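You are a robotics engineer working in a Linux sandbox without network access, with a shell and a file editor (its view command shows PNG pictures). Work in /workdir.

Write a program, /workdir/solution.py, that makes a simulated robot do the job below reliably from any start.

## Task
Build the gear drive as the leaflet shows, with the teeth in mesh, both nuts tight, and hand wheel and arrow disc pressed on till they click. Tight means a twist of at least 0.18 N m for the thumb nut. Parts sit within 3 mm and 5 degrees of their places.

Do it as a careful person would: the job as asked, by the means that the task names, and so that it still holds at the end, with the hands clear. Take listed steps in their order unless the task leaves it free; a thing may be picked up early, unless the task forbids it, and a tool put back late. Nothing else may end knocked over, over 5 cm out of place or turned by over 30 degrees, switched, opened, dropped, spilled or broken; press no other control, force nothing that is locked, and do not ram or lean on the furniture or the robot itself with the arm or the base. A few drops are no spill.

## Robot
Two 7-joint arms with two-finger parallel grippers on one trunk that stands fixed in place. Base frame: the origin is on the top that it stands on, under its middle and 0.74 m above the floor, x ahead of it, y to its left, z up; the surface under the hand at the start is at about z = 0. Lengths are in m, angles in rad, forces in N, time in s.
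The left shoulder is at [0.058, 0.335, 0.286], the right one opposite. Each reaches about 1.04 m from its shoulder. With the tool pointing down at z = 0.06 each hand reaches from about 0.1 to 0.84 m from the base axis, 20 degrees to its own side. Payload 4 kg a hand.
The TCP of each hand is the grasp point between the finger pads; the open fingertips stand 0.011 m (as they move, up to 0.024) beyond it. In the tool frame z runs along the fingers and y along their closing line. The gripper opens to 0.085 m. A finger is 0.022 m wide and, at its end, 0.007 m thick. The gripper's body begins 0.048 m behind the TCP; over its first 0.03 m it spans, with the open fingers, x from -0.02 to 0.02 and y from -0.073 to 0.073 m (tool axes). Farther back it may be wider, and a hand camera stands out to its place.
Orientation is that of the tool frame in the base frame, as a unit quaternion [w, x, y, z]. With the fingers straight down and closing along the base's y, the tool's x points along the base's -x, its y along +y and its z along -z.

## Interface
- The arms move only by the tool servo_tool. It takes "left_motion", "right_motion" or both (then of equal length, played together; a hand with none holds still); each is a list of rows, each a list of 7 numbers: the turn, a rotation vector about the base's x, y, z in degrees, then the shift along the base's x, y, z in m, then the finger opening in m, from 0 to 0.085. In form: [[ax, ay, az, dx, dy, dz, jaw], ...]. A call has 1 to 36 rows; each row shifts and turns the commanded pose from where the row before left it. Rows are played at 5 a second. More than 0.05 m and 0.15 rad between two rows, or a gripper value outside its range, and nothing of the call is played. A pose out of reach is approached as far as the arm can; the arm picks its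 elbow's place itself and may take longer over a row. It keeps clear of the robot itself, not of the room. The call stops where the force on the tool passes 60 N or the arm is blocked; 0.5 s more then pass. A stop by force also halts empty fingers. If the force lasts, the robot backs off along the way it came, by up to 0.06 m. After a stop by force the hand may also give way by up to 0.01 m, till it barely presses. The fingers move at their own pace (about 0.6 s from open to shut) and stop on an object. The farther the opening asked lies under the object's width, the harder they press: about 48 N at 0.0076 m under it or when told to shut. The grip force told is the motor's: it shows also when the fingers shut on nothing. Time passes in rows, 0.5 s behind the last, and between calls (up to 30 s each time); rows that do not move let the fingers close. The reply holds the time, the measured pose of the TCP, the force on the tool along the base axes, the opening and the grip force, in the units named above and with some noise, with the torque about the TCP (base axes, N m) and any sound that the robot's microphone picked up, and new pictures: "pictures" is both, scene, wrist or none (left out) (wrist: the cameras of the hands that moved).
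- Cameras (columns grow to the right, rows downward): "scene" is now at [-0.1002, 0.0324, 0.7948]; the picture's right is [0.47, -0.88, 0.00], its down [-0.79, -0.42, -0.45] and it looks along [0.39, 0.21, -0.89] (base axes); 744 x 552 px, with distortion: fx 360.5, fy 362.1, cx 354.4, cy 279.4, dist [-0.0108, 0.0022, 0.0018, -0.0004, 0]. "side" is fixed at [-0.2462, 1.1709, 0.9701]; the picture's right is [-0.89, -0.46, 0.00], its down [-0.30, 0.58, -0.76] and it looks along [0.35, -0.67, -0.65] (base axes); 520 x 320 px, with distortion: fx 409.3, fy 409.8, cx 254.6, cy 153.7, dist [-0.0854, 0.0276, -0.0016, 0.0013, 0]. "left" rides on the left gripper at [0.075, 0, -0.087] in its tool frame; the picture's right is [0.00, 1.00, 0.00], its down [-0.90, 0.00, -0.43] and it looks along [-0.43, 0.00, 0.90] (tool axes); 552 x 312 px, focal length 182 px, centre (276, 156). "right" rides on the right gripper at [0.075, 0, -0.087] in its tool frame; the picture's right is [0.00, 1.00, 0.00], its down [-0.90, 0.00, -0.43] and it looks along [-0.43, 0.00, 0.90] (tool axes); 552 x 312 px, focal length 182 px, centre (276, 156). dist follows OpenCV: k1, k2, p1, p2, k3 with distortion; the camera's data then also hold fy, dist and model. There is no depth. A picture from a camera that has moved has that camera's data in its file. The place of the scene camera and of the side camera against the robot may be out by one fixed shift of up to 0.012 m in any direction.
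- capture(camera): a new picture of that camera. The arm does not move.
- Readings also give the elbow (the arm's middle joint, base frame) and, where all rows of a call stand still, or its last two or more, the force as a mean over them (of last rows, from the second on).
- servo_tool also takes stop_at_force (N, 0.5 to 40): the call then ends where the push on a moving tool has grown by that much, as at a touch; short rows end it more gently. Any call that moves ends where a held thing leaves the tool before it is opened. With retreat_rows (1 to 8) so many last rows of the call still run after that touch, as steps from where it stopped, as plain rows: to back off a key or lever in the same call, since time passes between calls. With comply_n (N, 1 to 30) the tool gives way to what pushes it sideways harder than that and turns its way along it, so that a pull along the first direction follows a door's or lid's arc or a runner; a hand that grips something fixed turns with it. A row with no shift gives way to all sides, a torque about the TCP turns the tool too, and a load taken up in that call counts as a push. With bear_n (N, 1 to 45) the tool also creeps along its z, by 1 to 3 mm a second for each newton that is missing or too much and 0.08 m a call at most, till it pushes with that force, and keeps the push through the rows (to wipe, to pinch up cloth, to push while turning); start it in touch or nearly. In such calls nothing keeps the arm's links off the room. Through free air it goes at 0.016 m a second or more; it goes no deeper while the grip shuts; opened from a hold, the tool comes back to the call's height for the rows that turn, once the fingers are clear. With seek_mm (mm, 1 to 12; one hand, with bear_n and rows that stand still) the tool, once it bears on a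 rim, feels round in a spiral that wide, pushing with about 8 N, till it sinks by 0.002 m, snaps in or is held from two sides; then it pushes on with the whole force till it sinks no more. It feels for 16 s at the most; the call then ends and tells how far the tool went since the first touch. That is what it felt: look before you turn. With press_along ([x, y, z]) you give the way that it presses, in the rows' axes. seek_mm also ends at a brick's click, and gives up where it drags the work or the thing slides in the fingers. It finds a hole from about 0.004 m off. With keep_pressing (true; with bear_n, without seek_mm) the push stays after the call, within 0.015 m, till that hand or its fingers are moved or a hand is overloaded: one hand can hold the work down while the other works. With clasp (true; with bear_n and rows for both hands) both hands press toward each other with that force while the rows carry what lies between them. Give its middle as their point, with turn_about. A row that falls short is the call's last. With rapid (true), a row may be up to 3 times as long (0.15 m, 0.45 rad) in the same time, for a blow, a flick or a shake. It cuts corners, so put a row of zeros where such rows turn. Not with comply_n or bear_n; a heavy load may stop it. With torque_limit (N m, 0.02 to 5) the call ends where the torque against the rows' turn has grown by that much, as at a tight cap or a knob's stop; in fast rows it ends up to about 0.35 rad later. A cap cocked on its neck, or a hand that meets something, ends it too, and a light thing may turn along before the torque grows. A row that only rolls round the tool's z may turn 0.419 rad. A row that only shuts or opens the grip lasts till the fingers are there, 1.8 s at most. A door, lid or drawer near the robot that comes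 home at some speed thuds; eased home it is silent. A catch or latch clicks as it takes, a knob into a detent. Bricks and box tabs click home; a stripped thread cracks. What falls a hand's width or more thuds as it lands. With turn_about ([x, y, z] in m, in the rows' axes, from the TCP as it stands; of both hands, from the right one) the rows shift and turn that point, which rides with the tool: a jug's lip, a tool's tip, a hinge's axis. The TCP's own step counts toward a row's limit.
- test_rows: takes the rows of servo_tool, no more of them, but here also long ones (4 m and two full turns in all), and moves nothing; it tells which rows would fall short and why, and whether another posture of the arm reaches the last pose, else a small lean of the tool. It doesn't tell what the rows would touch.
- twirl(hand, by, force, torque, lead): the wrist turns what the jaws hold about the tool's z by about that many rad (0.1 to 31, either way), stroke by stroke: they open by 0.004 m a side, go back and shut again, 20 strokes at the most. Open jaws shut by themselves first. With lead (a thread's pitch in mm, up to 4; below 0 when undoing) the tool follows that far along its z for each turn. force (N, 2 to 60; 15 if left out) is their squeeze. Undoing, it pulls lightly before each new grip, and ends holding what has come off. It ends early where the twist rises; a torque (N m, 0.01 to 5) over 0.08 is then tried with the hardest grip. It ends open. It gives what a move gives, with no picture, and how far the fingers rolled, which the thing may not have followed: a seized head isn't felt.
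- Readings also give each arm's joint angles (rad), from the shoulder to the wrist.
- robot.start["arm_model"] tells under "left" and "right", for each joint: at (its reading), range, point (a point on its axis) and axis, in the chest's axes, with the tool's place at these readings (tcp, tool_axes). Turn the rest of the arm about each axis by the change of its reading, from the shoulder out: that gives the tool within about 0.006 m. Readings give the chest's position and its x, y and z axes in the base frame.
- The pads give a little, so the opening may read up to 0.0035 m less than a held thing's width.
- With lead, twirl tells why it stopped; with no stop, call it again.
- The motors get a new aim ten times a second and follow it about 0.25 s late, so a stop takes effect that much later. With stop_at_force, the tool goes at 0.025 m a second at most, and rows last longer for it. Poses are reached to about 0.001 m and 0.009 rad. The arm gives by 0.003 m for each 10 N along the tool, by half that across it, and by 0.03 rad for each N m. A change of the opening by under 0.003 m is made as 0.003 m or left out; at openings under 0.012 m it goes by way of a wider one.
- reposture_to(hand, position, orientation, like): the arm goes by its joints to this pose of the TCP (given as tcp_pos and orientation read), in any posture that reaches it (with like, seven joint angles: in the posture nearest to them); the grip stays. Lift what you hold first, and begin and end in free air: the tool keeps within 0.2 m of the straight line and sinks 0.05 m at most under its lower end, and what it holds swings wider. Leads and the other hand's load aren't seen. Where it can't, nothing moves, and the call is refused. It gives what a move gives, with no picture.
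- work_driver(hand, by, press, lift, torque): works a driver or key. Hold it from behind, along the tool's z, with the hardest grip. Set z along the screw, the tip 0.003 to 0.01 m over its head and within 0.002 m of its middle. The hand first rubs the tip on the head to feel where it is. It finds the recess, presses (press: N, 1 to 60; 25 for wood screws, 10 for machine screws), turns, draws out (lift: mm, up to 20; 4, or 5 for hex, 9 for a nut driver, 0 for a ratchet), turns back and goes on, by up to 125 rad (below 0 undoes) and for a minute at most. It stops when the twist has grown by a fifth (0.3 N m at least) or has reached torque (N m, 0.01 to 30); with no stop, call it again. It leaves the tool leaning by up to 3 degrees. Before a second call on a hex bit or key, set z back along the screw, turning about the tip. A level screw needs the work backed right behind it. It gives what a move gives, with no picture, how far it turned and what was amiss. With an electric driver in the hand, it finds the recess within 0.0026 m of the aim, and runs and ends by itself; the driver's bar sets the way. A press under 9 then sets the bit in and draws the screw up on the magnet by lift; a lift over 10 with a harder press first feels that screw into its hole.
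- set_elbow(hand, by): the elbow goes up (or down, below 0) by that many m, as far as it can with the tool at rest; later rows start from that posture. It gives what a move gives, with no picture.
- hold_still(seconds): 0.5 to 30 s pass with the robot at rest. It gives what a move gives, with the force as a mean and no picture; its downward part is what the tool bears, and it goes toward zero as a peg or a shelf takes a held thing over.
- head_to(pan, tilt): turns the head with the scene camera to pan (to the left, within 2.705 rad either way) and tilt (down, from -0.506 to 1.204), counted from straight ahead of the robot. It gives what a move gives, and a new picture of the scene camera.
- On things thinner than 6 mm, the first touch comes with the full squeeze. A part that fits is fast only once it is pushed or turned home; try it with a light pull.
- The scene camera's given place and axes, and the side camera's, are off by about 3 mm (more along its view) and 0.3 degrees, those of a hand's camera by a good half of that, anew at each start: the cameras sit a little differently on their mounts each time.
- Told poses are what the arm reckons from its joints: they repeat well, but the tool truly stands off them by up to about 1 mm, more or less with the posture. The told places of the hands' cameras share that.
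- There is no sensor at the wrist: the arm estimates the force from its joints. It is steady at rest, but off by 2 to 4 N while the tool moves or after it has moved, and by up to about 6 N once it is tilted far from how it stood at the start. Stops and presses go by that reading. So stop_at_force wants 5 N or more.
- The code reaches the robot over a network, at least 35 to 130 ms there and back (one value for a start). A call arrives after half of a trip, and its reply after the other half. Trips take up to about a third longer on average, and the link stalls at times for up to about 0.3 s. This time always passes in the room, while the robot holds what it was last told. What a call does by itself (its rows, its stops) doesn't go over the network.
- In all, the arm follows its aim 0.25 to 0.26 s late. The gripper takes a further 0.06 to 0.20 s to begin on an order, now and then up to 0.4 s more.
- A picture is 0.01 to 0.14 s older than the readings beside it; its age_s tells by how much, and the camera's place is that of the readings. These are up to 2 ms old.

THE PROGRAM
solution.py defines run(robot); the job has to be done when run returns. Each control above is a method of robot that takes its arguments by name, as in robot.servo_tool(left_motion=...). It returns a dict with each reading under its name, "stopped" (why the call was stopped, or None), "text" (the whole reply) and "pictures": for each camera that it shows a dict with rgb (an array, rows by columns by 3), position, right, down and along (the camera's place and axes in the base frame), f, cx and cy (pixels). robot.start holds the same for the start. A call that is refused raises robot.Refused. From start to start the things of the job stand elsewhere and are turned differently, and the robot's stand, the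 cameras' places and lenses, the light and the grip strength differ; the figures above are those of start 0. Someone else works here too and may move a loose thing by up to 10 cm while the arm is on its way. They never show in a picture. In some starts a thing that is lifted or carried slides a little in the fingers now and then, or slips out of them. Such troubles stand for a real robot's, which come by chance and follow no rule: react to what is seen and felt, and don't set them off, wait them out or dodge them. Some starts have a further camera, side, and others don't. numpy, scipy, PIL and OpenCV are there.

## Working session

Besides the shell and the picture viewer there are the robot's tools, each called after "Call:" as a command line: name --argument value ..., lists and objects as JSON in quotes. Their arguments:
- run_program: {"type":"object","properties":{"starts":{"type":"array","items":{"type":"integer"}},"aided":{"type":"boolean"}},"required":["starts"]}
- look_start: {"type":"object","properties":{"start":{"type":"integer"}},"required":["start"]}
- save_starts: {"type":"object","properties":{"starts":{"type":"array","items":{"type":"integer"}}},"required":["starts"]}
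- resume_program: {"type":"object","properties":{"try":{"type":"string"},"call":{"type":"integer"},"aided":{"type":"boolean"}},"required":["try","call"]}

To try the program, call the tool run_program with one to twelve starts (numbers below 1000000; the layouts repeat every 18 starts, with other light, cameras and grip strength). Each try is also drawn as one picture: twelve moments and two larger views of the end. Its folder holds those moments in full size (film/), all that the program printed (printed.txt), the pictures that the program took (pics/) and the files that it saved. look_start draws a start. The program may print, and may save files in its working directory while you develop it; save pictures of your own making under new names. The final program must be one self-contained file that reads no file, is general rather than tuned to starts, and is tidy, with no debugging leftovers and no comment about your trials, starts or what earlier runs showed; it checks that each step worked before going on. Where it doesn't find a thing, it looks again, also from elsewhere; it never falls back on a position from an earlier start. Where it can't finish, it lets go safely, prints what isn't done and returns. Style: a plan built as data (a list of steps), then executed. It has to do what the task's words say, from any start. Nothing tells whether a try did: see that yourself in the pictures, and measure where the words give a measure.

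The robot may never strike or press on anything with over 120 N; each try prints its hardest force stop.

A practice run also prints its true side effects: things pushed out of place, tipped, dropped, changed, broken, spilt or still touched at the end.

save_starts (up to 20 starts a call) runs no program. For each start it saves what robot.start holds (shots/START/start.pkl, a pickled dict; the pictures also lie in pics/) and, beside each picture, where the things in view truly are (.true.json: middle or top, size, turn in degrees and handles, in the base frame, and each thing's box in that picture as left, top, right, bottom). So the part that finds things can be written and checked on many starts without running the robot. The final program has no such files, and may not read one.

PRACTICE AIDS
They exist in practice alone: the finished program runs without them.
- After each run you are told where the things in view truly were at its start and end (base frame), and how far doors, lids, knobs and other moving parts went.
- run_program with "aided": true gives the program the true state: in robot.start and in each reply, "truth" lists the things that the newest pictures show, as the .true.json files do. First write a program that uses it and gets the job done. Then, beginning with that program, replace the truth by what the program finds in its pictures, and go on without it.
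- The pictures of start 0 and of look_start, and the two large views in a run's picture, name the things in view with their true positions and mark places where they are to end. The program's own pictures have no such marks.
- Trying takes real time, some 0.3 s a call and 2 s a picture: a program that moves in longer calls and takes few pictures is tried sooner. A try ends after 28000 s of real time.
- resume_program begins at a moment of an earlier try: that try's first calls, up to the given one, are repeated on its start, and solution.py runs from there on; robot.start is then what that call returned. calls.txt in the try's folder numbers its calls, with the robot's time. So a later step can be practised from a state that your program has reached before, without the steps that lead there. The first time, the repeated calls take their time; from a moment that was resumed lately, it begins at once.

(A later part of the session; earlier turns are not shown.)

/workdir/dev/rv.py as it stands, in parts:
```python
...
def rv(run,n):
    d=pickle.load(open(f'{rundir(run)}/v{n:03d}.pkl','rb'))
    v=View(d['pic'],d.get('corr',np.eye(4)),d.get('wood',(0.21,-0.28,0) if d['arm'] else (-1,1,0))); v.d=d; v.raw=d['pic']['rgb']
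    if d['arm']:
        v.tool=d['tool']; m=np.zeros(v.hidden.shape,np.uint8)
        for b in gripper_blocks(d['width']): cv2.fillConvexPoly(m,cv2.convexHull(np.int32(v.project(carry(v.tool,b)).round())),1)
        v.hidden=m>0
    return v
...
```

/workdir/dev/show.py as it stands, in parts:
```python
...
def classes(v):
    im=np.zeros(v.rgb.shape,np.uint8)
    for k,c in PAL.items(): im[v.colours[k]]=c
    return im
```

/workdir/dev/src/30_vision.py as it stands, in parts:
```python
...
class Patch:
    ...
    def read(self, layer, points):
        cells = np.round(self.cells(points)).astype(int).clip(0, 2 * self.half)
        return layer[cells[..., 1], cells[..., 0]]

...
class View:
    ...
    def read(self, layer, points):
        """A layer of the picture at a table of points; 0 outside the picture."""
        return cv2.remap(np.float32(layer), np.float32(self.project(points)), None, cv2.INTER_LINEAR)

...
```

Call:
run_program --starts '[300,301,302,303,304,305,306,307,308,309,310,311]' --aided true

```text
start 300: the program ran to its end; ended at 743 s after 390 calls; force stops 0; side effects: none; picture: runs/029_start300/film.png
truly, at the start (base frame, m): gear drive bed middle [0.306, -0.159, 0.031], turned 7.0 degrees; red pinion middle [0.415, 0.23, 0.03], turned -90.0 degrees; yellow double gear middle [0.33, 0.15, 0.015], turned -90.0 degrees; green double gear middle [0.325, 0.232, 0.015], turned -90.0 degrees; blue gear middle [0.415, 0.152, 0.02], turned -90.0 degrees; short spacer middle [0.155, 0.124, 0.005], turned -162.0 degrees; short spacer middle [0.125, 0.222, 0.005], turned 139.0 degrees; tall spacer middle [0.081, 0.167, 0.01], turned -28.0 degrees; bridge bar middle [0.345, -0.396, 0.016], turned 0.0 degrees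; thumb nut middle [0.113, -0.252, 0.008], turned 138.0 degrees; thumb nut middle [0.24, -0.293, 0.013], turned 101.0 degrees; orange hand wheel middle [0.408, -0.329, 0.02], turned 49.0 degrees; black arrow disc middle [0.324, -0.271, 0.011], turned 138.0 degrees; gear drive leaflet middle [0.599, -0.051, 0.133], turned -91.0 degrees; fittings tray middle [0.345, -0.34, 0.007], turned -90.0 degrees; gear tray middle [0.33, 0.19, 0.006], turned -90.0 degrees
truly, at the end (base frame, m): gear drive bed middle [0.306, -0.159, 0.031], turned 7.0 degrees; red pinion middle [0.247, -0.166, 0.037], turned -149.0 degrees; yellow double gear middle [0.286, -0.161, 0.022], turned -8.0 degrees; green double gear middle [0.325, 0.232, 0.015], turned -90.0 degrees; blue gear middle [0.415, 0.152, 0.02], turned -90.0 degrees; short spacer middle [0.326, -0.157, 0.017], turned -177.0 degrees; short spacer middle [0.287, -0.276, 0.01], turned 172.0 degrees; tall spacer middle [0.366, -0.152, 0.022], turned -112.0 degrees; bridge bar middle [0.345, -0.396, 0.016], turned 0.0 degrees; thumb nut middle [0.113, -0.252, 0.008], turned 138.0 degrees; thumb nut middle [0.24, -0.293, 0.013], turned 101.0 degrees; orange hand wheel middle [0.408, -0.329, 0.02], turned 49.0 degrees; black arrow disc middle [0.324, -0.271, 0.011], turned 138.0 degrees; teal t-shirt middle [0.292, 0.488, 0.044], its own corners (two of the hem, then the upper outer ends) [[0.198, 0.48, 0.003], [0.302, 0.506, 0.002], [0.211, 0.359, 0.012], [0.223, 0.547, 0.001]], the middle of its top edge [0.402, 0.456, 0.005], 12% lying open
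mount the short spacer at +20 mm: practice drop
mount the yellow double gear at -20 mm: practice drop
mount the short spacer at -20 mm: practice drop
mount the short spacer at -20 mm: the fingers did not close on the short spacer
mount the short spacer at -20 mm: the fingers did not close on the short spacer
mount the short spacer at -20 mm: the short spacer is not where it was
mount the short spacer at -20 mm: the short spacer is not where it was
mount the short spacer at -20 mm: the fingers did not close on the short spacer
mount the short spacer at -20 mm: the fingers did not close on the short spacer
mount the short spacer at -20 mm: the fingers did not close on the short spacer
mount the short spacer at -20 mm: the short spacer is not where it was
mount the short spacer at -20 mm: the fingers did not close on the short spacer
mount the short spacer at -20 mm: the short spacer is not where it was
mount the short spacer at -20 mm: the fingers did not close on the short spacer
Not done: mount the short spacer at -20 mm; mount the green double gear at +20 mm; mount the blue gear at +60 mm; mount the bridge bar at +0 mm; mount the thumb nut at -110 mm; tighten the thumb nut at -110 mm; mount the thumb nut at +110 mm; tighten the thumb nut at +110 mm; mount the hand wheel at -60 mm; press the hand wheel at -60 mm; mount the arrow disc at +60 mm; press the arrow disc at +60 mm

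start 301: the program ran to its end; ended at 1349 s after 682 calls; force stops 0; side effects: none; picture: runs/029_start301/film.png
truly, at the start (base frame, m): gear drive bed middle [0.303, -0.161, 0.031], turned -13.0 degrees; red pinion middle [0.415, 0.18, 0.03], turned -90.0 degrees; yellow double gear middle [0.33, 0.1, 0.015], turned -90.0 degrees; green double gear middle [0.325, 0.182, 0.015], turned -90.0 degrees; blue gear middle [0.415, 0.102, 0.02], turned -90.0 degrees; short spacer middle [0.173, 0.177, 0.005], turned -66.0 degrees; short spacer middle [0.235, 0.235, 0.005], turned -11.0 degrees; tall spacer middle [0.111, 0.19, 0.01], turned -175.0 degrees; bridge bar middle [0.332, -0.431, 0.016], turned 1.0 degrees; thumb nut middle [0.21, -0.334, 0.013], turned -159.0 degrees; thumb nut middle [0.148, -0.392, 0.008], turned 68.0 degrees; orange hand wheel middle [0.407, -0.369, 0.02], turned -137.0 degrees; black arrow disc middle [0.329, -0.36, 0.011], turned -147.0 degrees; gear drive leaflet middle [0.588, -0.124, 0.133], turned -89.0 degrees; fittings tray middle [0.331, -0.375, 0.007], turned -89.0 degrees; gear tray middle [0.33, 0.14, 0.006], turned -90.0 degrees
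truly, at the end (base frame, m): gear drive bed middle [0.303, -0.16, 0.031], turned -13.0 degrees; red pinion middle [0.245, -0.147, 0.037], turned -79.0 degrees; yellow double gear middle [0.284, -0.156, 0.022], turned -172.0 degrees; green double gear middle [0.323, -0.165, 0.032], turned -27.0 degrees; blue gear middle [0.361, -0.174, 0.047], turned -77.0 degrees; short spacer middle [0.283, -0.156, 0.036], turned 114.0 degrees; short spacer middle [0.322, -0.164, 0.017], turned 66.0 degrees; tall spacer middle [0.362, -0.174, 0.022], turned 140.0 degrees; bridge bar middle [0.304, -0.16, 0.046], turned -13.0 degrees; thumb nut middle [0.196, -0.135, 0.056], turned 170.0 degrees; thumb nut middle [0.41, -0.185, 0.056], turned 166.0 degrees; orange hand wheel middle [0.245, -0.147, 0.067], turned -13.0 degrees; black arrow disc middle [0.361, -0.174, 0.058], turned -13.0 degrees; teal t-shirt middle [0.292, 0.438, 0.044], its own corners (two of the hem, then the upper outer ends) [[0.198, 0.43, 0.003], [0.302, 0.456, 0.002], [0.211, 0.309, 0.012], [0.223, 0.497, 0.001]], the middle of its top edge [0.402, 0.406, 0.005], 12% lying open
mount the short spacer at +20 mm: practice drop
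mount the short spacer at +20 mm: the left arm was stopped on its way (stopped in row 6 (left hand): the held thing left the tool; the commanded pose is now the measured one)
mount the short spacer at +20 mm: the short spacer is not at its place
mount the short spacer at +20 mm: the fingers did not close on the short spacer
mount the tall spacer at +60 mm: the tall spacer is not where it was
mount the yellow double gear at -20 mm: practice drop
mount the short spacer at -20 mm: practice drop
mount the bridge bar at +0 mm: practice drop
mount the bridge bar at +0 mm: the bridge bar did not sit right and was put on again
mount the thumb nut at +110 mm: practice drop
The gear drive is built.

start 302: the program ran to its end; ended at 577 s after 265 calls; force stops 0; side effects: none; picture: runs/029_start302/film.png
truly, at the start (base frame, m): gear drive bed middle [0.326, 0.012, 0.031], turned 9.0 degrees; red pinion middle [0.415, 0.28, 0.03], turned -90.0 degrees; yellow double gear middle [0.33, 0.2, 0.015], turned -90.0 degrees; green double gear middle [0.325, 0.282, 0.015], turned -90.0 degrees; blue gear middle [0.415, 0.202, 0.02], turned -90.0 degrees; short spacer middle [0.051, 0.163, 0.005], turned -32.0 degrees; short spacer middle [0.228, 0.257, 0.01], turned 137.0 degrees; tall spacer middle [0.164, 0.171, 0.01], turned 30.0 degrees; bridge bar middle [0.345, -0.346, 0.016], turned 0.0 degrees; thumb nut middle [0.191, -0.214, 0.008], turned -147.0 degrees; thumb nut middle [0.237, -0.3, 0.013], turned 9.0 degrees; orange hand wheel middle [0.364, -0.245, 0.02], turned 12.0 degrees; black arrow disc middle [0.286, -0.226, 0.011], turned 79.0 degrees; gear drive leaflet middle [0.599, -0.075, 0.133], turned -90.0 degrees; gear tray middle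 [0.33, 0.24, 0.006], turned -90.0 degrees; fittings tray middle [0.345, -0.29, 0.007], turned -90.0 degrees
truly, at the end (base frame, m): gear drive bed middle [0.326, 0.012, 0.031], turned 9.0 degrees; red pinion middle [0.415, 0.28, 0.03], turned -90.0 degrees; yellow double gear middle [0.33, 0.2, 0.015], turned -90.0 degrees; green double gear middle [0.325, 0.282, 0.015], turned -90.0 degrees; blue gear middle [0.415, 0.202, 0.02], turned -90.0 degrees; short spacer middle [0.319, 0.141, 0.005], turned -97.0 degrees; short spacer middle [0.278, 0.295, 0.01], turned 136.0 degrees; tall spacer middle [0.164, 0.171, 0.01], turned 30.0 degrees; bridge bar middle [0.345, -0.346, 0.016], turned 0.0 degrees; thumb nut middle [0.191, -0.214, 0.008], turned -147.0 degrees; thumb nut middle [0.237, -0.3, 0.013], turned 9.0 degrees; orange hand wheel middle [0.364, -0.245, 0.02], turned 12.0 degrees; black arrow disc middle [0.286, -0.226, 0.011], turned 79.0 degrees; teal t-shirt middle [0.292, 0.538, 0.044], its own corners (two of the hem, then the upper outer ends) [[0.198, 0.53, 0.003], [0.302, 0.556, 0.002], [0.211, 0.409, 0.012], [0.223, 0.597, 0.001]], the middle of its top edge [0.402, 0.506, 0.005], 12% lying open
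mount the short spacer at +20 mm: practice drop
mount the short spacer at +20 mm: the fingers met something beside the short spacer
mount the short spacer at +20 mm: the fingers did not close on the short spacer
mount the short spacer at +20 mm: the fingers did not close on the short spacer
mount the short spacer at +20 mm: the short spacer is not where it was
mount the short spacer at +20 mm: the fingers did not close on the short spacer
mount the short spacer at +20 mm: the fingers did not close on the short spacer
mount the short spacer at +20 mm: the short spacer is not where it was
mount the short spacer at +20 mm: the fingers did not close on the short spacer
mount the short spacer at +20 mm: the fingers did not close on the short spacer
mount the short spacer at +20 mm: the fingers did not close on the short spacer
mount the short spacer at +20 mm: the fingers did not close on the short spacer
Not done: mount the short spacer at +20 mm; mount the tall spacer at +60 mm; mount the red pinion at -60 mm; mount the yellow double gear at -20 mm; mount the short spacer at -20 mm; mount the green double gear at +20 mm; mount the blue gear at +60 mm; mount the bridge bar at +0 mm; mount the thumb nut at -110 mm; tighten the thumb nut at -110 mm; mount the thumb nut at +110 mm; tighten the thumb nut at +110 mm; mount the hand wheel at -60 mm; press the hand wheel at -60 mm; mount the arrow disc at +60 mm; press the arrow disc at +60 mm

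start 303: the program ran to its end; ended at 1203 s after 620 calls; force stops 0; side effects: none; picture: runs/029_start303/film.png
truly, at the start (base frame, m): gear drive bed middle [0.338, -0.145, 0.031], turned -13.0 degrees; red pinion middle [0.415, 0.18, 0.03], turned -90.0 degrees; yellow double gear middle [0.33, 0.1, 0.015], turned -90.0 degrees; green double gear middle [0.325, 0.182, 0.015], turned -90.0 degrees; blue gear middle [0.415, 0.102, 0.02], turned -90.0 degrees; short spacer middle [0.221, 0.235, 0.005], turned -83.0 degrees; short spacer middle [0.141, 0.085, 0.005], turned -31.0 degrees; tall spacer middle [0.077, 0.125, 0.01], turned -26.0 degrees; bridge bar middle [0.345, -0.446, 0.016], turned 0.0 degrees; thumb nut middle [0.176, -0.347, 0.008], turned -75.0 degrees; thumb nut middle [0.25, -0.388, 0.013], turned -90.0 degrees; orange hand wheel middle [0.425, -0.355, 0.02], turned -90.0 degrees; black arrow disc middle [0.309, -0.385, 0.011], turned -65.0 degrees; gear drive leaflet middle [0.602, -0.108, 0.133], turned -90.0 degrees; fittings tray middle [0.345, -0.39, 0.007], turned -90.0 degrees; gear tray middle [0.33, 0.14, 0.006], turned -90.0 degrees
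truly, at the end (base frame, m): gear drive bed middle [0.338, -0.145, 0.031], turned -13.0 degrees; red pinion middle [0.279, -0.131, 0.037], turned -61.0 degrees; yellow double gear middle [0.318, -0.14, 0.022], turned -57.0 degrees; green double gear middle [0.357, -0.15, 0.032], turned -23.0 degrees; blue gear middle [0.396, -0.159, 0.047], turned -62.0 degrees; short spacer middle [0.319, -0.141, 0.036], turned -6.0 degrees; short spacer middle [0.358, -0.15, 0.017], turned -112.0 degrees; tall spacer middle [0.396, -0.159, 0.022], turned -66.0 degrees; bridge bar middle [0.338, -0.145, 0.046], turned -13.0 degrees; thumb nut middle [0.231, -0.12, 0.056], turned -125.0 degrees; thumb nut middle [0.445, -0.171, 0.056], turned -42.0 degrees; orange hand wheel middle [0.279, -0.131, 0.067], turned -14.0 degrees; black arrow disc middle [0.396, -0.159, 0.058], turned -12.0 degrees; teal t-shirt middle [0.292, 0.438, 0.044], its own corners (two of the hem, then the upper outer ends) [[0.198, 0.43, 0.003], [0.302, 0.456, 0.002], [0.211, 0.309, 0.012], [0.223, 0.497, 0.001]], the middle of its top edge [0.402, 0.406, 0.005], 12% lying open; fittings tray middle [0.345, -0.39, 0.007], turned -90.0 degrees
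mount the short spacer at +20 mm: practice drop
mount the tall spacer at +60 mm: practice drop
mount the red pinion at -60 mm: practice drop
mount the hand wheel at -60 mm: practice drop
mount the arrow disc at +60 mm: practice drop
mount the arrow disc at +60 mm: the arrow disc did not sit right and was put on again
The gear drive is built.

start 304: the program ran to its end; ended at 2880 s after 1057 calls; force stops 0; side effects: none; picture: runs/029_start304/film.png
truly, at the start (base frame, m): gear drive bed middle [0.317, 0.247, 0.031], turned -61.0 degrees; red pinion middle [0.633, 0.4, 0.03], turned -135.0 degrees; yellow double gear middle [0.516, 0.403, 0.015], turned -135.0 degrees; green double gear middle [0.571, 0.465, 0.015], turned -135.0 degrees; blue gear middle [0.578, 0.344, 0.02], turned -135.0 degrees; short spacer middle [0.496, 0.541, 0.01], turned -35.0 degrees; short spacer middle [0.336, 0.538, 0.005], turned -140.0 degrees; tall spacer middle [0.348, 0.619, 0.01], turned -176.0 degrees; bridge bar middle [0.141, 0.006, 0.016], turned -45.0 degrees; thumb nut middle [0.06, 0.192, 0.008], turned 125.0 degrees; thumb nut middle [0.158, 0.164, 0.013], turned 18.0 degrees; orange hand wheel middle [0.262, 0.014, 0.02], turned -135.0 degrees; black arrow disc middle [0.171, 0.085, 0.011], turned -50.0 degrees; gear drive leaflet middle [0.548, 0.06, 0.133], turned -135.0 degrees; gear tray middle [0.544, 0.431, 0.006], turned -135.0 degrees; teal t-shirt middle [0.728, 0.669, 0.044], its own corners (two of the hem, then the upper outer ends) [[0.656, 0.73, 0.003], [0.748, 0.675, 0.002], [0.58, 0.635, 0.012], [0.721, 0.76, 0.001]], the middle of its top edge [0.783, 0.569, 0.005], 12% lying open
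truly, at the end (base frame, m): gear drive bed middle [0.317, 0.247, 0.031], turned -62.0 degrees; red pinion middle [0.289, 0.3, 0.037], turned -140.0 degrees; yellow double gear middle [0.308, 0.265, 0.022], turned -69.0 degrees; green double gear middle [0.327, 0.23, 0.032], turned -74.0 degrees; blue gear middle [0.346, 0.195, 0.047], turned -107.0 degrees; short spacer middle [0.308, 0.265, 0.036], turned -60.0 degrees; short spacer middle [0.326, 0.23, 0.017], turned -51.0 degrees; tall spacer middle [0.346, 0.195, 0.022], turned 178.0 degrees; bridge bar middle [0.317, 0.247, 0.046], turned -61.0 degrees; thumb nut middle [0.265, 0.344, 0.056], turned -158.0 degrees; thumb nut middle [0.37, 0.15, 0.056], turned 88.0 degrees; orange hand wheel middle [0.289, 0.3, 0.067], turned -62.0 degrees; black arrow disc middle [0.346, 0.195, 0.058], turned -63.0 degrees
mount the short spacer at +20 mm: practice drop
mount the tall spacer at +60 mm: practice drop
mount the thumb nut at -110 mm: the thumb nut is not where it was
mount the thumb nut at -110 mm: practice drop
mount the hand wheel at -60 mm: the fingers did not close on the hand wheel
mount the hand wheel at -60 mm: practice drop
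mount the arrow disc at +60 mm: practice drop
mount the arrow disc at +60 mm: the arrow disc is nowhere to be seen
mount the arrow disc at +60 mm: the fingers did not close on the arrow disc
mount the arrow disc at +60 mm: the arrow disc is nowhere to be seen
mount the arrow disc at +60 mm: the arrow disc is nowhere to be seen
mount the arrow disc at +60 mm: the arrow disc is nowhere to be seen
mount the arrow disc at +60 mm: the right arm was stopped on its way (stopped in row 13 (right hand): the force on the tool changed by as much as was asked; the commanded pose now lies on the row's line, as far along as the tool got)
The gear drive is built.

start 305: the program ran to its end; ended at 1349 s after 717 calls; force stops 0; side effects: none; picture: runs/029_start305/film.png
truly, at the start (base frame, m): gear drive bed middle [0.296, -0.16, 0.031], turned 161.0 degrees; red pinion middle [0.415, 0.18, 0.03], turned -90.0 degrees; yellow double gear middle [0.33, 0.1, 0.015], turned -90.0 degrees; green double gear middle [0.325, 0.182, 0.015], turned -90.0 degrees; blue gear middle [0.415, 0.102, 0.02], turned -90.0 degrees; short spacer middle [0.231, 0.236, 0.005], turned 159.0 degrees; short spacer middle [0.136, 0.136, 0.005], turned 88.0 degrees; tall spacer middle [0.099, 0.106, 0.01], turned 143.0 degrees; bridge bar middle [0.345, -0.446, 0.016], turned 0.0 degrees; thumb nut middle [0.152, -0.31, 0.008], turned 146.0 degrees; thumb nut middle [0.127, -0.392, 0.008], turned 146.0 degrees; orange hand wheel middle [0.457, -0.376, 0.02], turned -146.0 degrees; black arrow disc middle [0.322, -0.344, 0.011], turned 77.0 degrees; fittings tray middle [0.345, -0.39, 0.007], turned -90.0 degrees; gear drive leaflet middle [0.595, -0.12, 0.133], turned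 -90.0 degrees; gear tray middle [0.33, 0.14, 0.006], turned -90.0 degrees
truly, at the end (base frame, m): gear drive bed middle [0.295, -0.16, 0.031], turned 160.0 degrees; red pinion middle [0.352, -0.179, 0.037], turned -90.0 degrees; yellow double gear middle [0.315, -0.167, 0.022], turned -85.0 degrees; green double gear middle [0.277, -0.153, 0.032], turned -34.0 degrees; blue gear middle [0.239, -0.14, 0.047], turned -29.0 degrees; short spacer middle [0.315, -0.166, 0.036], turned -130.0 degrees; short spacer middle [0.277, -0.153, 0.017], turned 175.0 degrees; tall spacer middle [0.239, -0.14, 0.022], turned -140.0 degrees; bridge bar middle [0.296, -0.159, 0.046], turned -19.0 degrees; thumb nut middle [0.399, -0.197, 0.056], turned 69.0 degrees; thumb nut middle [0.192, -0.123, 0.056], turned -176.0 degrees; orange hand wheel middle [0.352, -0.179, 0.067], turned 159.0 degrees; black arrow disc middle [0.239, -0.14, 0.058], turned 161.0 degrees; teal t-shirt middle [0.292, 0.438, 0.044], its own corners (two of the hem, then the upper outer ends) [[0.198, 0.43, 0.003], [0.302, 0.456, 0.002], [0.211, 0.309, 0.012], [0.223, 0.497, 0.001]], the middle of its top edge [0.402, 0.406, 0.005], 12% lying open; fittings tray middle [0.345, -0.39, 0.007], turned -90.0 degrees
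mount the short spacer at +20 mm: practice drop
mount the tall spacer at +60 mm: practice drop
mount the tall spacer at +60 mm: the fingers did not close on the tall spacer
mount the tall spacer at +60 mm: the fingers did not close on the tall spacer
mount the yellow double gear at -20 mm: practice drop
mount the blue gear at +60 mm: practice drop
mount the arrow disc at +60 mm: the arrow disc is not where it was
mount the arrow disc at +60 mm: practice drop
The gear drive is built.

start 306: the program ran to its end; ended at 1093 s after 410 calls; force stops 0; side effects: none; picture: runs/029_start306/film.png
truly, at the start (base frame, m): gear drive bed middle [0.303, 0.323, 0.031], turned -154.0 degrees; red pinion middle [0.415, 0.58, 0.03], turned -90.0 degrees; yellow double gear middle [0.33, 0.5, 0.015], turned -90.0 degrees; green double gear middle [0.325, 0.582, 0.015], turned -90.0 degrees; blue gear middle [0.415, 0.502, 0.02], turned -90.0 degrees; short spacer middle [0.154, 0.49, 0.005], turned 146.0 degrees; short spacer middle [0.138, 0.541, 0.005], turned 74.0 degrees; tall spacer middle [0.22, 0.602, 0.015], turned 107.0 degrees; bridge bar middle [0.345, -0.046, 0.016], turned 0.0 degrees; thumb nut middle [0.125, -0.029, 0.008], turned -85.0 degrees; thumb nut middle [0.116, 0.079, 0.008], turned -99.0 degrees; orange hand wheel middle [0.453, 0.075, 0.02], turned -157.0 degrees; black arrow disc middle [0.35, 0.022, 0.011], turned 0.0 degrees; teal t-shirt middle [0.292, 0.838, 0.044], its own corners (two of the hem, then the upper outer ends) [[0.198, 0.83, 0.003], [0.302, 0.856, 0.002], [0.211, 0.709, 0.012], [0.223, 0.897, 0.001]], the middle of its top edge [0.402, 0.806, 0.005], 12% lying open; fittings tray middle [0.345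, 0.01, 0.007], turned -90.0 degrees; gear tray middle [0.33, 0.54, 0.006], turned -90.0 degrees
truly, at the end (base frame, m): gear drive bed middle [0.303, 0.323, 0.031], turned -154.0 degrees; red pinion middle [0.321, 0.393, 0.017], turned -129.0 degrees; yellow double gear middle [0.33, 0.5, 0.015], turned -90.0 degrees; green double gear middle [0.325, 0.582, 0.015], turned -90.0 degrees; blue gear middle [0.415, 0.502, 0.02], turned -90.0 degrees; short spacer middle [0.285, 0.315, 0.017], turned -119.0 degrees; short spacer middle [0.138, 0.541, 0.005], turned 74.0 degrees; tall spacer middle [0.249, 0.297, 0.022], turned 115.0 degrees; bridge bar middle [0.345, -0.046, 0.016], turned 0.0 degrees; thumb nut middle [0.125, -0.029, 0.008], turned -85.0 degrees; thumb nut middle [0.116, 0.079, 0.008], turned -99.0 degrees; orange hand wheel middle [0.453, 0.075, 0.02], turned -157.0 degrees; black arrow disc middle [0.35, 0.022, 0.011], turned 0.0 degrees; teal t-shirt middle [0.292, 0.838, 0.044], its own corners (two of the hem, then the upper outer ends) [[0.198, 0.83, 0.003], [0.302, 0.856, 0.002], [0.211, 0.709, 0.012], [0.223, 0.897, 0.001]], the middle of its top edge [0.402, 0.806, 0.005], 12% lying open; gear tray middle [0.33, 0.54, 0.006], turned -90.0 degrees
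mount the short spacer at +20 mm: practice drop
mount the red pinion at -60 mm: practice drop
mount the red pinion at -60 mm: no arm can bring the red pinion to its place
mount the red pinion at -60 mm: the red pinion is not where it was
mount the red pinion at -60 mm: the red pinion is not where it was
mount the red pinion at -60 mm: the red pinion is not where it was
mount the red pinion at -60 mm: the red pinion is not where it was
mount the red pinion at -60 mm: the red pinion is not where it was
mount the red pinion at -60 mm: the red pinion is not where it was
mount the red pinion at -60 mm: the red pinion is not where it was
mount the red pinion at -60 mm: the red pinion is not where it was
mount the red pinion at -60 mm: the red pinion is not where it was
mount the red pinion at -60 mm: the red pinion is not where it was
Not done: mount the red pinion at -60 mm; mount the yellow double gear at -20 mm; mount the short spacer at -20 mm; mount the green double gear at +20 mm; mount the blue gear at +60 mm; mount the bridge bar at +0 mm; mount the thumb nut at -110 mm; tighten the thumb nut at -110 mm; mount the thumb nut at +110 mm; tighten the thumb nut at +110 mm; mount the hand wheel at -60 mm; press the hand wheel at -60 mm; mount the arrow disc at +60 mm; press the arrow disc at +60 mm

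start 307: the program ran to its end; ended at 993 s after 407 calls; force stops 0; side effects: none; picture: runs/029_start307/film.png
truly, at the start (base frame, m): gear drive bed middle [0.253, -0.028, 0.031], turned -91.0 degrees; red pinion middle [0.415, 0.28, 0.03], turned -90.0 degrees; yellow double gear middle [0.33, 0.2, 0.015], turned -90.0 degrees; green double gear middle [0.325, 0.282, 0.015], turned -90.0 degrees; blue gear middle [0.415, 0.202, 0.02], turned -90.0 degrees; short spacer middle [0.141, 0.163, 0.005], turned -114.0 degrees; short spacer middle [0.052, 0.199, 0.005], turned -53.0 degrees; tall spacer middle [0.159, 0.215, 0.01], turned 15.0 degrees; bridge bar middle [0.345, -0.346, 0.016], turned 0.0 degrees; thumb nut middle [0.136, -0.23, 0.008], turned 148.0 degrees; thumb nut middle [0.152, -0.319, 0.008], turned -85.0 degrees; orange hand wheel middle [0.449, -0.227, 0.02], turned -51.0 degrees; black arrow disc middle [0.345, -0.252, 0.011], turned 29.0 degrees; gear tray middle [0.33, 0.24, 0.006], turned -90.0 degrees; fittings tray middle [0.345, -0.29, 0.007], turned -90.0 degrees; gear drive leaflet middle [0.6, -0.028, 0.133], turned -91.0 degrees
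truly, at the end (base frame, m): gear drive bed middle [0.253, -0.028, 0.031], turned -91.0 degrees; red pinion middle [0.254, 0.032, 0.037], turned -91.0 degrees; yellow double gear middle [0.253, -0.008, 0.022], turned -91.0 degrees; green double gear middle [0.252, -0.048, 0.032], turned -90.0 degrees; blue gear middle [0.252, -0.088, 0.047], turned -148.0 degrees; short spacer middle [0.253, -0.048, 0.017], turned -24.0 degrees; short spacer middle [0.254, -0.008, 0.036], turned -113.0 degrees; tall spacer middle [0.252, -0.089, 0.022], turned -3.0 degrees; bridge bar middle [0.313, -0.047, 0.003], turned 89.0 degrees; thumb nut middle [0.136, -0.23, 0.008], turned 148.0 degrees; thumb nut middle [0.152, -0.319, 0.008], turned -85.0 degrees; orange hand wheel middle [0.449, -0.227, 0.02], turned -51.0 degrees; black arrow disc middle [0.345, -0.252, 0.011], turned 29.0 degrees; teal t-shirt middle [0.292, 0.538, 0.044], its own corners (two of the hem, then the upper outer ends) [[0.198, 0.53, 0.003], [0.302, 0.556, 0.002], [0.211, 0.409, 0.012], [0.223, 0.597, 0.001]], the middle of its top edge [0.402, 0.506, 0.005], 12% lying open
mount the tall spacer at +60 mm: practice drop
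mount the red pinion at -60 mm: practice drop
mount the green double gear at +20 mm: practice drop
mount the bridge bar at +0 mm: practice drop
mount the bridge bar at +0 mm: the fingers met something beside the bridge bar
mount the bridge bar at +0 mm: the fingers met something beside the bridge bar
mount the bridge bar at +0 mm: the fingers met something beside the bridge bar
mount the bridge bar at +0 mm: the fingers met something beside the bridge bar
mount the bridge bar at +0 mm: the fingers met something beside the bridge bar
mount the bridge bar at +0 mm: the fingers met something beside the bridge bar
mount the bridge bar at +0 mm: the fingers met something beside the bridge bar
mount the bridge bar at +0 mm: the fingers met something beside the bridge bar
mount the bridge bar at +0 mm: the fingers met something beside the bridge bar
mount the bridge bar at +0 mm: the fingers met something beside the bridge bar
mount the bridge bar at +0 mm: the fingers met something beside the bridge bar
Not done: mount the bridge bar at +0 mm; mount the thumb nut at -110 mm; tighten the thumb nut at -110 mm; mount the thumb nut at +110 mm; tighten the thumb nut at +110 mm; mount the hand wheel at -60 mm; press the hand wheel at -60 mm; mount the arrow disc at +60 mm; press the arrow disc at +60 mm

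start 308: the program ran to its end; ended at 2614 s after 1062 calls; force stops 0; side effects: none; picture: runs/029_start308/film.png
truly, at the start (base frame, m): gear drive bed middle [0.28, 0.299, 0.031], turned -2.0 degrees; red pinion middle [0.415, 0.58, 0.03], turned -90.0 degrees; yellow double gear middle [0.33, 0.5, 0.015], turned -90.0 degrees; green double gear middle [0.325, 0.582, 0.015], turned -90.0 degrees; blue gear middle [0.415, 0.502, 0.02], turned -90.0 degrees; short spacer middle [0.194, 0.482, 0.005], turned 177.0 degrees; short spacer middle [0.176, 0.552, 0.005], turned -79.0 degrees; tall spacer middle [0.081, 0.496, 0.01], turned -170.0 degrees; bridge bar middle [0.345, -0.046, 0.016], turned 0.0 degrees; thumb nut middle [0.109, 0.054, 0.008], turned 137.0 degrees; thumb nut middle [0.248, 0.091, 0.014], turned 163.0 degrees; orange hand wheel middle [0.437, 0.059, 0.02], turned -49.0 degrees; black arrow disc middle [0.333, 0.045, 0.011], turned -90.0 degrees; fittings tray middle [0.345, 0.01, 0.007], turned -90.0 degrees; gear tray middle [0.33, 0.54, 0.006], turned -90.0 degrees; gear drive leaflet middle [0.602, 0.266, 0.133], turned -89.0 degrees
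truly, at the end (base frame, m): gear drive bed middle [0.28, 0.299, 0.031], turned -1.0 degrees; red pinion middle [0.22, 0.3, 0.037], turned -49.0 degrees; yellow double gear middle [0.26, 0.3, 0.022], turned -153.0 degrees; green double gear middle [0.3, 0.298, 0.032], turned -147.0 degrees; blue gear middle [0.34, 0.298, 0.047], turned -2.0 degrees; short spacer middle [0.26, 0.3, 0.036], turned 125.0 degrees; short spacer middle [0.3, 0.299, 0.017], turned -80.0 degrees; tall spacer middle [0.34, 0.298, 0.022], turned -77.0 degrees; bridge bar middle [0.279, 0.299, 0.046], turned -1.0 degrees; thumb nut middle [0.17, 0.302, 0.056], turned 117.0 degrees; thumb nut middle [0.39, 0.297, 0.056], turned 4.0 degrees; orange hand wheel middle [0.22, 0.3, 0.067], turned -2.0 degrees; black arrow disc middle [0.34, 0.298, 0.058], turned -1.0 degrees; teal t-shirt middle [0.292, 0.838, 0.044], its own corners (two of the hem, then the upper outer ends) [[0.198, 0.83, 0.003], [0.302, 0.856, 0.002], [0.211, 0.709, 0.012], [0.223, 0.897, 0.001]], the middle of its top edge [0.402, 0.806, 0.005], 12% lying open; gear tray middle [0.33, 0.54, 0.006], turned -90.0 degrees
mount the short spacer at +20 mm: the short spacer is not where it was
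mount the tall spacer at +60 mm: practice drop
mount the red pinion at -60 mm: practice drop
mount the red pinion at -60 mm: no arm can bring the red pinion to its place
mount the red pinion at -60 mm: no arm can bring the red pinion to its place
mount the red pinion at -60 mm: no arm can bring the red pinion to its place
mount the red pinion at -60 mm: no arm can bring the red pinion to its place
mount the red pinion at -60 mm: no arm can bring the red pinion to its place
mount the short spacer at -20 mm: practice drop
mount the short spacer at -20 mm: the fingers did not close on the short spacer
mount the short spacer at -20 mm: the fingers met something beside the short spacer
mount the blue gear at +60 mm: practice drop
press the hand wheel at -60 mm: the right arm was stopped on its way (stopped in row 3 (right hand): the held thing left the tool; the commanded pose is now the measured one)
The gear drive is built.

start 309: the program ran to its end; ended at 1252 s after 672 calls; force stops 0; side effects: none; picture: runs/029_start309/film.png
truly, at the start (base frame, m): gear drive bed middle [0.247, 0.044, 0.031], turned -171.0 degrees; red pinion middle [0.415, 0.28, 0.03], turned -90.0 degrees; yellow double gear middle [0.33, 0.2, 0.015], turned -90.0 degrees; green double gear middle [0.325, 0.282, 0.015], turned -90.0 degrees; blue gear middle [0.415, 0.202, 0.02], turned -90.0 degrees; short spacer middle [0.158, 0.168, 0.005], turned 147.0 degrees; short spacer middle [0.235, 0.211, 0.01], turned 39.0 degrees; tall spacer middle [0.127, 0.238, 0.01], turned -151.0 degrees; bridge bar middle [0.345, -0.346, 0.016], turned 0.0 degrees; thumb nut middle [0.09, -0.208, 0.008], turned 119.0 degrees; thumb nut middle [0.194, -0.204, 0.01], turned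 78.0 degrees; orange hand wheel middle [0.417, -0.275, 0.02], turned 69.0 degrees; black arrow disc middle [0.32, -0.221, 0.011], turned -113.0 degrees; gear tray middle [0.33, 0.24, 0.006], turned -90.0 degrees; gear drive leaflet middle [0.59, 0.046, 0.133], turned -91.0 degrees; teal t-shirt middle [0.292, 0.538, 0.044], its own corners (two of the hem, then the upper outer ends) [[0.198, 0.53, 0.003], [0.302, 0.556, 0.002], [0.211, 0.409, 0.012], [0.223, 0.597, 0.001]], the middle of its top edge [0.402, 0.506, 0.005], 12% lying open
truly, at the end (base frame, m): gear drive bed middle [0.246, 0.044, 0.031], turned -171.0 degrees; red pinion middle [0.306, 0.052, 0.037], turned -81.0 degrees; yellow double gear middle [0.266, 0.047, 0.022], turned -27.0 degrees; green double gear middle [0.226, 0.04, 0.032], turned -25.0 degrees; blue gear middle [0.187, 0.034, 0.047], turned -97.0 degrees; short spacer middle [0.226, 0.04, 0.017], turned 154.0 degrees; short spacer middle [0.266, 0.046, 0.036], turned 66.0 degrees; tall spacer middle [0.187, 0.034, 0.022], turned -97.0 degrees; bridge bar middle [0.247, 0.043, 0.046], turned 9.0 degrees; thumb nut middle [0.355, 0.06, 0.056], turned 16.0 degrees; thumb nut middle [0.137, 0.027, 0.056], turned 143.0 degrees; orange hand wheel middle [0.306, 0.052, 0.067], turned -172.0 degrees; black arrow disc middle [0.187, 0.034, 0.058], turned -171.0 degrees; teal t-shirt middle [0.292, 0.538, 0.044], its own corners (two of the hem, then the upper outer ends) [[0.198, 0.53, 0.003], [0.302, 0.556, 0.002], [0.211, 0.409, 0.012], [0.223, 0.597, 0.001]], the middle of its top edge [0.402, 0.506, 0.005], 12% lying open
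mount the short spacer at +20 mm: practice drop
mount the tall spacer at +60 mm: practice drop
mount the blue gear at +60 mm: practice drop
mount the thumb nut at -110 mm: practice drop
mount the hand wheel at -60 mm: practice drop
The gear drive is built.

start 310: the program ran to its end; ended at 2377 s after 981 calls; force stops 0; side effects: none; picture: runs/029_start310/film.png
truly, at the start (base frame, m): gear drive bed middle [0.284, 0.111, 0.031], turned -38.0 degrees; red pinion middle [0.415, 0.38, 0.03], turned -90.0 degrees; yellow double gear middle [0.33, 0.3, 0.015], turned -90.0 degrees; green double gear middle [0.325, 0.382, 0.015], turned -90.0 degrees; blue gear middle [0.415, 0.302, 0.02], turned -90.0 degrees; short spacer middle [0.195, 0.354, 0.005], turned 65.0 degrees; short spacer middle [0.245, 0.34, 0.01], turned -90.0 degrees; tall spacer middle [0.175, 0.271, 0.01], turned 36.0 degrees; bridge bar middle [0.345, -0.246, 0.016], turned 0.0 degrees; thumb nut middle [0.163, -0.119, 0.008], turned -116.0 degrees; thumb nut middle [0.223, -0.179, 0.013], turned 31.0 degrees; orange hand wheel middle [0.385, -0.156, 0.02], turned -46.0 degrees; black arrow disc middle [0.304, -0.189, 0.011], turned -169.0 degrees; gear drive leaflet middle [0.598, 0.075, 0.133], turned -90.0 degrees; fittings tray middle [0.345, -0.19, 0.007], turned -90.0 degrees; teal t-shirt middle [0.292, 0.638, 0.044], its own corners (two of the hem, then the upper outer ends) [[0.198, 0.63, 0.003], [0.302, 0.656, 0.002], [0.211, 0.509, 0.012], [0.223, 0.697, 0.001]], the middle of its top edge [0.402, 0.606, 0.005], 12% lying open
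truly, at the end (base frame, m): 
mount the tall spacer at +60 mm: practice drop
mount the red pinion at -60 mm: practice drop
mount the yellow double gear at -20 mm: practice drop
mount the short spacer at -20 mm: practice drop
mount the short spacer at -20 mm: the fingers did not close on the short spacer
mount the short spacer at -20 mm: the fingers did not close on the short spacer
mount the short spacer at -20 mm: the fingers did not close on the short spacer
mount the short spacer at -20 mm: the fingers did not close on the short spacer
mount the short spacer at -20 mm: the fingers did not close on the short spacer
mount the short spacer at -20 mm: the fingers did not close on the short spacer
mount the short spacer at -20 mm: the fingers did not close on the short spacer
mount the short spacer at -20 mm: the fingers did not close on the short spacer
mount the arrow disc at +60 mm: practice drop
mount the arrow disc at +60 mm: the arrow disc is not where it was
mount the arrow disc at +60 mm: the left arm was stopped on its way (stopped in row 18 (left hand): the held thing left the tool; the commanded pose is now the measured one)
The gear drive is built.

start 311: the program ran to its end; ended at 1046 s after 597 calls; force stops 0; side effects: none; picture: runs/029_start311/film.png
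truly, at the start (base frame, m): gear drive bed middle [0.264, 0.044, 0.031], turned -170.0 degrees; red pinion middle [0.415, 0.28, 0.03], turned -90.0 degrees; yellow double gear middle [0.33, 0.2, 0.015], turned -90.0 degrees; green double gear middle [0.325, 0.282, 0.015], turned -90.0 degrees; blue gear middle [0.415, 0.202, 0.02], turned -90.0 degrees; short spacer middle [0.196, 0.204, 0.005], turned -15.0 degrees; short spacer middle [0.113, 0.222, 0.005], turned -145.0 degrees; tall spacer middle [0.159, 0.193, 0.01], turned -89.0 degrees; bridge bar middle [0.345, -0.346, 0.016], turned 0.0 degrees; thumb nut middle [0.229, -0.222, 0.013], turned -54.0 degrees; thumb nut middle [0.143, -0.338, 0.008], turned -99.0 degrees; orange hand wheel middle [0.443, -0.224, 0.02], turned -60.0 degrees; black arrow disc middle [0.299, -0.22, 0.011], turned -41.0 degrees; gear drive leaflet middle [0.602, -0.055, 0.133], turned -91.0 degrees; gear tray middle [0.33, 0.24, 0.006], turned -90.0 degrees; fittings tray middle [0.345, -0.29, 0.007], turned -90.0 degrees
truly, at the end (base frame, m): gear drive bed middle [0.264, 0.046, 0.031], turned -170.0 degrees; red pinion middle [0.323, 0.056, 0.037], turned -93.0 degrees; yellow double gear middle [0.283, 0.049, 0.022], turned 0.0 degrees; green double gear middle [0.244, 0.042, 0.032], turned 1.0 degrees; blue gear middle [0.205, 0.035, 0.047], turned 17.0 degrees; tall spacer middle [0.204, 0.035, 0.022], turned -133.0 degrees; bridge bar middle [0.264, 0.046, 0.046], turned 10.0 degrees; thumb nut middle [0.155, 0.026, 0.056], turned -27.0 degrees; thumb nut middle [0.372, 0.065, 0.056], turned -121.0 degrees; orange hand wheel middle [0.323, 0.056, 0.067], turned -169.0 degrees; black arrow disc middle [0.205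, 0.035, 0.058], turned -171.0 degrees; teal t-shirt middle [0.292, 0.538, 0.044], its own corners (two of the hem, then the upper outer ends) [[0.198, 0.53, 0.003], [0.302, 0.556, 0.002], [0.211, 0.409, 0.012], [0.223, 0.597, 0.001]], the middle of its top edge [0.402, 0.506, 0.005], 12% lying open
mount the short spacer at +20 mm: practice drop
mount the red pinion at -60 mm: practice drop
mount the yellow double gear at -20 mm: practice drop
mount the blue gear at +60 mm: practice drop
mount the bridge bar at +0 mm: practice drop
The gear drive is built.
```

```bash
cd /workdir && for s in 300 302; do echo "=== $s"; awk '/#### DROP/{b=""} {b=b"\n"$0} END{print b}' runs/029_start$s/log.txt | grep -v -E "resting|test_rows|bed check|no route" | cut -c1-190 | head -52; done
```

```text
=== 300

[  285 c156 p42] #### DROP short spacer [-23.7 -25.8 107.3]
[  287 c159 p43] #### lies [19.7 -0.3 17. ] tilt 0 [0.012, 0.022]
[  287 c159 p43] #### lies [ -32.6 -114.1   10. ] tilt 0 [0.005, 0.015]
mount the short spacer at -20 mm: practice drop
[  287 c159 p43] == mount the short spacer at -20 mm
[  301 c164 p43]    at left [ 285.2 -223.2  137.4] [252.   0.] cost 0.14 room 0.035
[  301 c165 p44]    near [(0.81, 314, -122, 11), (0.79, 218, -135, 11), (0.75, 353, -117, 2), (0.71, 351, -117, 11), (0.63, 378, -191, 11), (0.57, 360, -192, 11), (0.54, 257, -202, 2), (0.5,
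[  305 c167 p44]    at left [ 353.3 -254.1  156.3] [252.   0.] cost 0.13 room 0.035
[  305 c168 p45]    near [(0.85, 350, -123, 11), (0.75, 378, -190, 11), (0.72, 281, -277, 11), (0.65, 285, -277, 2), (0.62, 322, -119, 2), (0.61, 362, -192, 11), (0.52, 378, -185, 2), (0.52,
[  310 c170 p45]    at left [ 385.2 -170.3  120. ] [252.  20.] cost 0.80 room 0.035
[  310 c171 p46]    attitude 0 likeness 0.51 share 0.49 low 9.5
[  310 c171 p46]    attitude 90 likeness 0.73 share 0.55 low 6.9
[  320 c174 p46]    at left [ 379.1 -196.8   69.5] [96.7 15. ] cost 2.93 room 0.035
[  320 c175 p47]    again [-0.   0.8] share 0.35
[  320 c175 p47]    vs truth [ 52.1 -28.8  -2.5] spin -0.0 lean 91/0 foot 0.012
mount the short spacer at -20 mm: the fingers did not close on the short spacer
[  326 c178 p47] == mount the short spacer at -20 mm
[  330 c181 p47]    at left [306.7 -91.3 137.4] [90.  0.] cost 0.15 room 0.035
[  330 c182 p48]    near [(0.96, 348, -127, 11), (0.94, 314, -125, 11), (0.8, 315, -184, 11), (0.76, 222, -135, 2), (0.67, 378, -191, 11), (0.58, 219, -207, 11), (0.56, 230, -204, 2), (0.5, 
[  334 c184 p48]    at left [ 260.6 -134.3  156.8] [90.  0.] cost 0.13 room 0.035
[  334 c185 p49]    near [(0.78, 222, -136, 2), (0.73, 378, -190, 11), (0.67, 258, -204, 11), (0.66, 217, -203, 11), (0.65, 361, -192, 11), (0.6, 225, -203, 2), (0.58, 258, -204, 11), (0.54,
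[  340 c187 p49]    at left [ 259.2 -225.7  120. ] [90. 20.] cost 0.80 room 0.035
[  340 c188 p50]    attitude 0 likeness 0.54 share 0.54 low 6.7
[  340 c188 p50]    attitude 89 likeness 0.67 share 0.61 low 5.0
[  350 c191 p50]    at left [ 257.6 -192.    69.5] [275.2  15. ] cost 3.16 room 0.035
[  350 c192 p51]    again [ 0.  -0.5] share 0.31
[  350 c192 p51]    vs truth [-66.9 -42.3  -3.3] spin 0.0 lean 89/0 foot 0.012
mount the short spacer at -20 mm: the fingers did not close on the short spacer
[  356 c195 p51] == mount the short spacer at -20 mm
[  369 c200 p51]    at right [286.2 -94.2 137.4] [108.   0.] cost 0.14 room 0.035
[  369 c201 p52]    near [(0.94, 324, -124, 11), (0.92, 347, -125, 11), (0.71, 222, -136, 2), (0.69, 227, -203, 2), (0.61, 378, -191, 11), (0.53, 359, -192, 11), (0.49, 236, -136, 11), (0.45
[  374 c203 p52]    at right [ 209.1 -138.   147.4] [108.   0.] cost 0.13 room 0.035
[  374 c204 p53]    near [(0.81, 223, -136, 2), (0.74, 223, -138, 2), (0.72, 220, -204, 11), (0.68, 226, -202, 2), (0.67, 228, -202, 2), (0.66, 227, -204, 2), (0.6, 361, -193, 11), (0.51, 25
[  380 c206 p53]    at right [ 233.9 -222.5  120. ] [126.  20.] cost 0.85 room 0.035
[  380 c207 p54]    attitude 0 likeness 0.68 share 0.23 low 7.6
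[  380 c207 p54]    attitude 90 likeness 0.72 share 0.25 low 3.7
[  389 c210 p54]    at right [ 229.7 -196.7   71.6] [270.  15.] cost 1.13 room 0.035
[  389 c211 p55]    again [-0.3 -0.1] share 0.20
mount the short spacer at -20 mm: the short spacer is not where it was
[  389 c211 p55] == mount the short spacer at -20 mm
[  390 c212 p55]    hits 0.6 [(0.93, 147, 127), (0.9, 118, 224), (0.87, 142, 125), (0.87, 112, 224), (0.73, 228, -150)]
[  422 c214 p55]    at right [ 227.5 -217.8  148.8] [270.   0.] cost 0.13 room 0.035
[  422 c215 p56]    near [(0.79, 320, -121, 2), (0.78, 286, -282, 11), (0.75, 348, -119, 11), (0.73, 215, -133, 11), (0.64, 237, -134, 11), (0.62, 236, -131, 2), (0.57, 227, -203, 2), (0.54,
[  422 c215 p56]    elbow right [-0.579, 0.141, -1.239, 2.435, 0.216, 0.67, 0.745]
[  428 c218 p56]    at right [ 235.7 -112.4  120. ] [270.  20.] cost 0.80 room 0.035
[  428 c219 p57]    attitude 0 likeness 0.73 share 0.13 low 8.0
[  428 c219 p57]    attitude 90 likeness 0.70 share 0.15 low 4.7
[  434 c222 p57]    at right [ 223.6 -130.3   72.1] [270.   0.] cost 0.36 room 0.035
[  434 c223 p58]    again [-1.3  0.2] share 0.13
mount the short spacer at -20 mm: the short spacer is not where it was
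[  434 c223 p58] == mount the short spacer at -20 mm
=== 302

[   77 c35 p11] #### DROP short spacer [ 66.5  45.3 108.4]
[   78 c36 p11]    heard thud
[   79 c38 p12] #### lies [ 12.5 127.3   5. ] tilt 0 [0.0, 0.01]
[   79 c38 p12] #### lies [-59.6 255.9  10. ] tilt 0 [0.005, 0.015]
mount the short spacer at +20 mm: practice drop
[   79 c38 p12] == mount the short spacer at +20 mm
[   92 c42 p12]    at left [321.6  45.4 133.4] [98.8  0. ] cost 0.40 room 0.035
[   92 c43 p13]    bed [326.    9.7   2.9] 8.617763760737471 0.5853674671658405 [np.float32(1.4130111), np.float32(-0.013728438)]
[   95 c45 p13]    at left [267.    0.9 120. ] [98.6  0. ] cost 0.00 room 0.035
[   98 c48 p14]    at left [385.7  18.9 120. ] [98.6  0. ] cost 0.00 room 0.035
[  105 c51 p15]    at left [385.   18.5 120. ] [278.6   0. ] cost 0.47 room 0.035
[  107 c54 p16]    at left [266.3   0.5 120. ] [278.6   0. ] cost 0.00 room 0.035
[  107 c55 p17]    calibrated left [-0.   1.1  4.1] [ 0.  0. -0.] share 0.56
[  107 c55 p17]    vs truth [-0.3  0.6 -0.5] spin -0.4 lean 0/0 foot 0.0
[  112 c57 p17]    at left [325.9 -54.2 137.4] [270.   0.] cost 0.16 room 0.035
[  112 c58 p18]    near [(0.83, 422, 59, 11), (0.73, 246, 31, 11), (0.71, 421, 64, 2), (0.67, 394, 27, 11), (0.64, 267, -36, 11), (0.63, 280, 15, 11), (0.62, 287, 17, 2), (0.61, 330, 20, 11)
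[  128 c62 p18]    at right [262.5  30.9 157. ] [108.   0.] cost 0.14 room 0.035
[  128 c63 p19]    near [(0.76, 399, -15, 11), (0.67, 252, 21, 11), (0.66, 266, -35, 11), (0.59, 265, -35, 11), (0.56, 366, -1, 11), (0.47, 364, 30, 11), (0.46, 278, -30, 2), (0.44, 280, -30
[  133 c65 p19]    at right [287.9 -54.8 120. ] [108.  20.] cost 0.80 room 0.035
[  133 c66 p20]    attitude 1 likeness 0.48 share 0.46 low 6.2
[  133 c66 p20]    attitude 91 likeness 0.71 share 0.50 low 5.4
[  139 c69 p20]    at right [282.7 -58.1  61.7] [99.8 35. ] cost 1.10 room 0.035
[  139 c70 p21]    again [-0.   0.9] share 0.35
[  139 c70 p21]    vs truth [ -40.8 -170.9    9.6] spin 0.0 lean 91/0 foot 0.0
mount the short spacer at +20 mm: the fingers met something beside the short spacer
[  144 c72 p21] == mount the short spacer at +20 mm
[  150 c75 p21]    unwinding right [-2.009, 0.407, -1.114, 1.628, 0.372, 1.339, -0.379]
[  160 c78 p21]    at left [304.5 -51.6 137.4] [252.   0.] cost 0.14 room 0.035
[  160 c79 p22]    near [(0.77, 393, 29, 11), (0.71, 281, -33, 11), (0.66, 285, 14, 2), (0.65, 282, 8, 11), (0.65, 266, -35, 11), (0.64, 375, 53, 11), (0.6, 321, 16, 11), (0.58, 321, 16, 11)
[  176 c83 p22]    at right [262.4  31.5 157. ] [108.   0.] cost 0.14 room 0.035
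[  176 c84 p23]    near [(0.76, 400, -14, 11), (0.65, 403, 39, 2), (0.58, 267, -36, 11), (0.56, 327, 28, 11), (0.54, 240, 15, 11), (0.54, 368, 36, 2), (0.53, 328, 33, 2), (0.5, 368, 0, 11), 
[  181 c86 p23]    at right [288.1 -54.5 120. ] [108.  20.] cost 0.80 room 0.035
[  181 c87 p24]    attitude 0 likeness 0.44 share 0.50 low 6.8
[  181 c87 p24]    attitude 89 likeness 0.69 share 0.52 low 6.0
[  191 c90 p24]    at right [276.9 -22.2  70.5] [280.  15.] cost 4.03 room 0.035
[  191 c91 p25]    again [-0.   1.9] share 0.42
[  191 c91 p25]    vs truth [ -41.2 -170.5    9. ] spin 0.0 lean 89/0 foot 0.0
mount the short spacer at +20 mm: the fingers did not close on the short spacer
[  198 c94 p25] == mount the short spacer at +20 mm
[  212 c99 p25]    at left [304.5 -51.6 137.4] [252.   0.] cost 0.14 room 0.035
[  212 c100 p26]    near [(0.72, 362, 18, 11), (0.7, 394, 25, 11), (0.68, 281, 8, 11), (0.68, 327, 15, 11), (0.67, 284, 13, 2), (0.65, 366, 49, 11), (0.64, 365, 24, 2), (0.61, 399, 29, 2), (
[  216 c102 p26]    at left [261.  -97.  156.3] [252.   0.] cost 0.13 room 0.035
[  216 c103 p27]    near [(0.79, 353, -2, 11), (0.76, 399, -16, 11), (0.69, 297, 29, 2), (0.69, 291, 29, 11), (0.68, 280, 6, 11), (0.68, 297, 29, 2), (0.67, 254, 32, 11), (0.64, 266, -36, 11
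[  222 c105 p27]    at left [286.5 -14.2 120. ] [252.  20.] cost 0.80 room 0.035
[  222 c106 p28]    attitude 0 likeness 0.56 share 0.42 low 9.3
[  222 c106 p28]    attitude 91 likeness 0.79 share 0.57 low 6.6
[  232 c109 p28]    at left [285.2 -68.2  58.9] [98.2 45. ] cost 2.61 room 0.035
[  232 c110 p29]    again [-0.   0.9] share 0.42
[  232 c110 p29]    vs truth [ -38.7 -170.7    9.1] spin 0.0 lean 90/0 foot 0.0
mount the short spacer at +20 mm: the fingers did not close on the short spacer
[  238 c113 p29] == mount the short spacer at +20 mm
```

```bash
cd /workdir && cat > tmp/a.py <<'EOF'
exec(open('dev/rv.py').read()); from show import classes
ims=[]
for run,n in [('029_start300',44),('029_start300',48),('029_start302',18),('029_start302',19)]:
    v=rv(run,n); ims.append(np.hstack([v.raw[...,::-1],classes(v)]))
cv2.imwrite('tmp/a.png',cv2.resize(np.vstack(ims),None,fx=1.4,fy=1.4,interpolation=cv2.INTER_CUBIC))
EOF
python tmp/a.py
```

```text
(no output)
```

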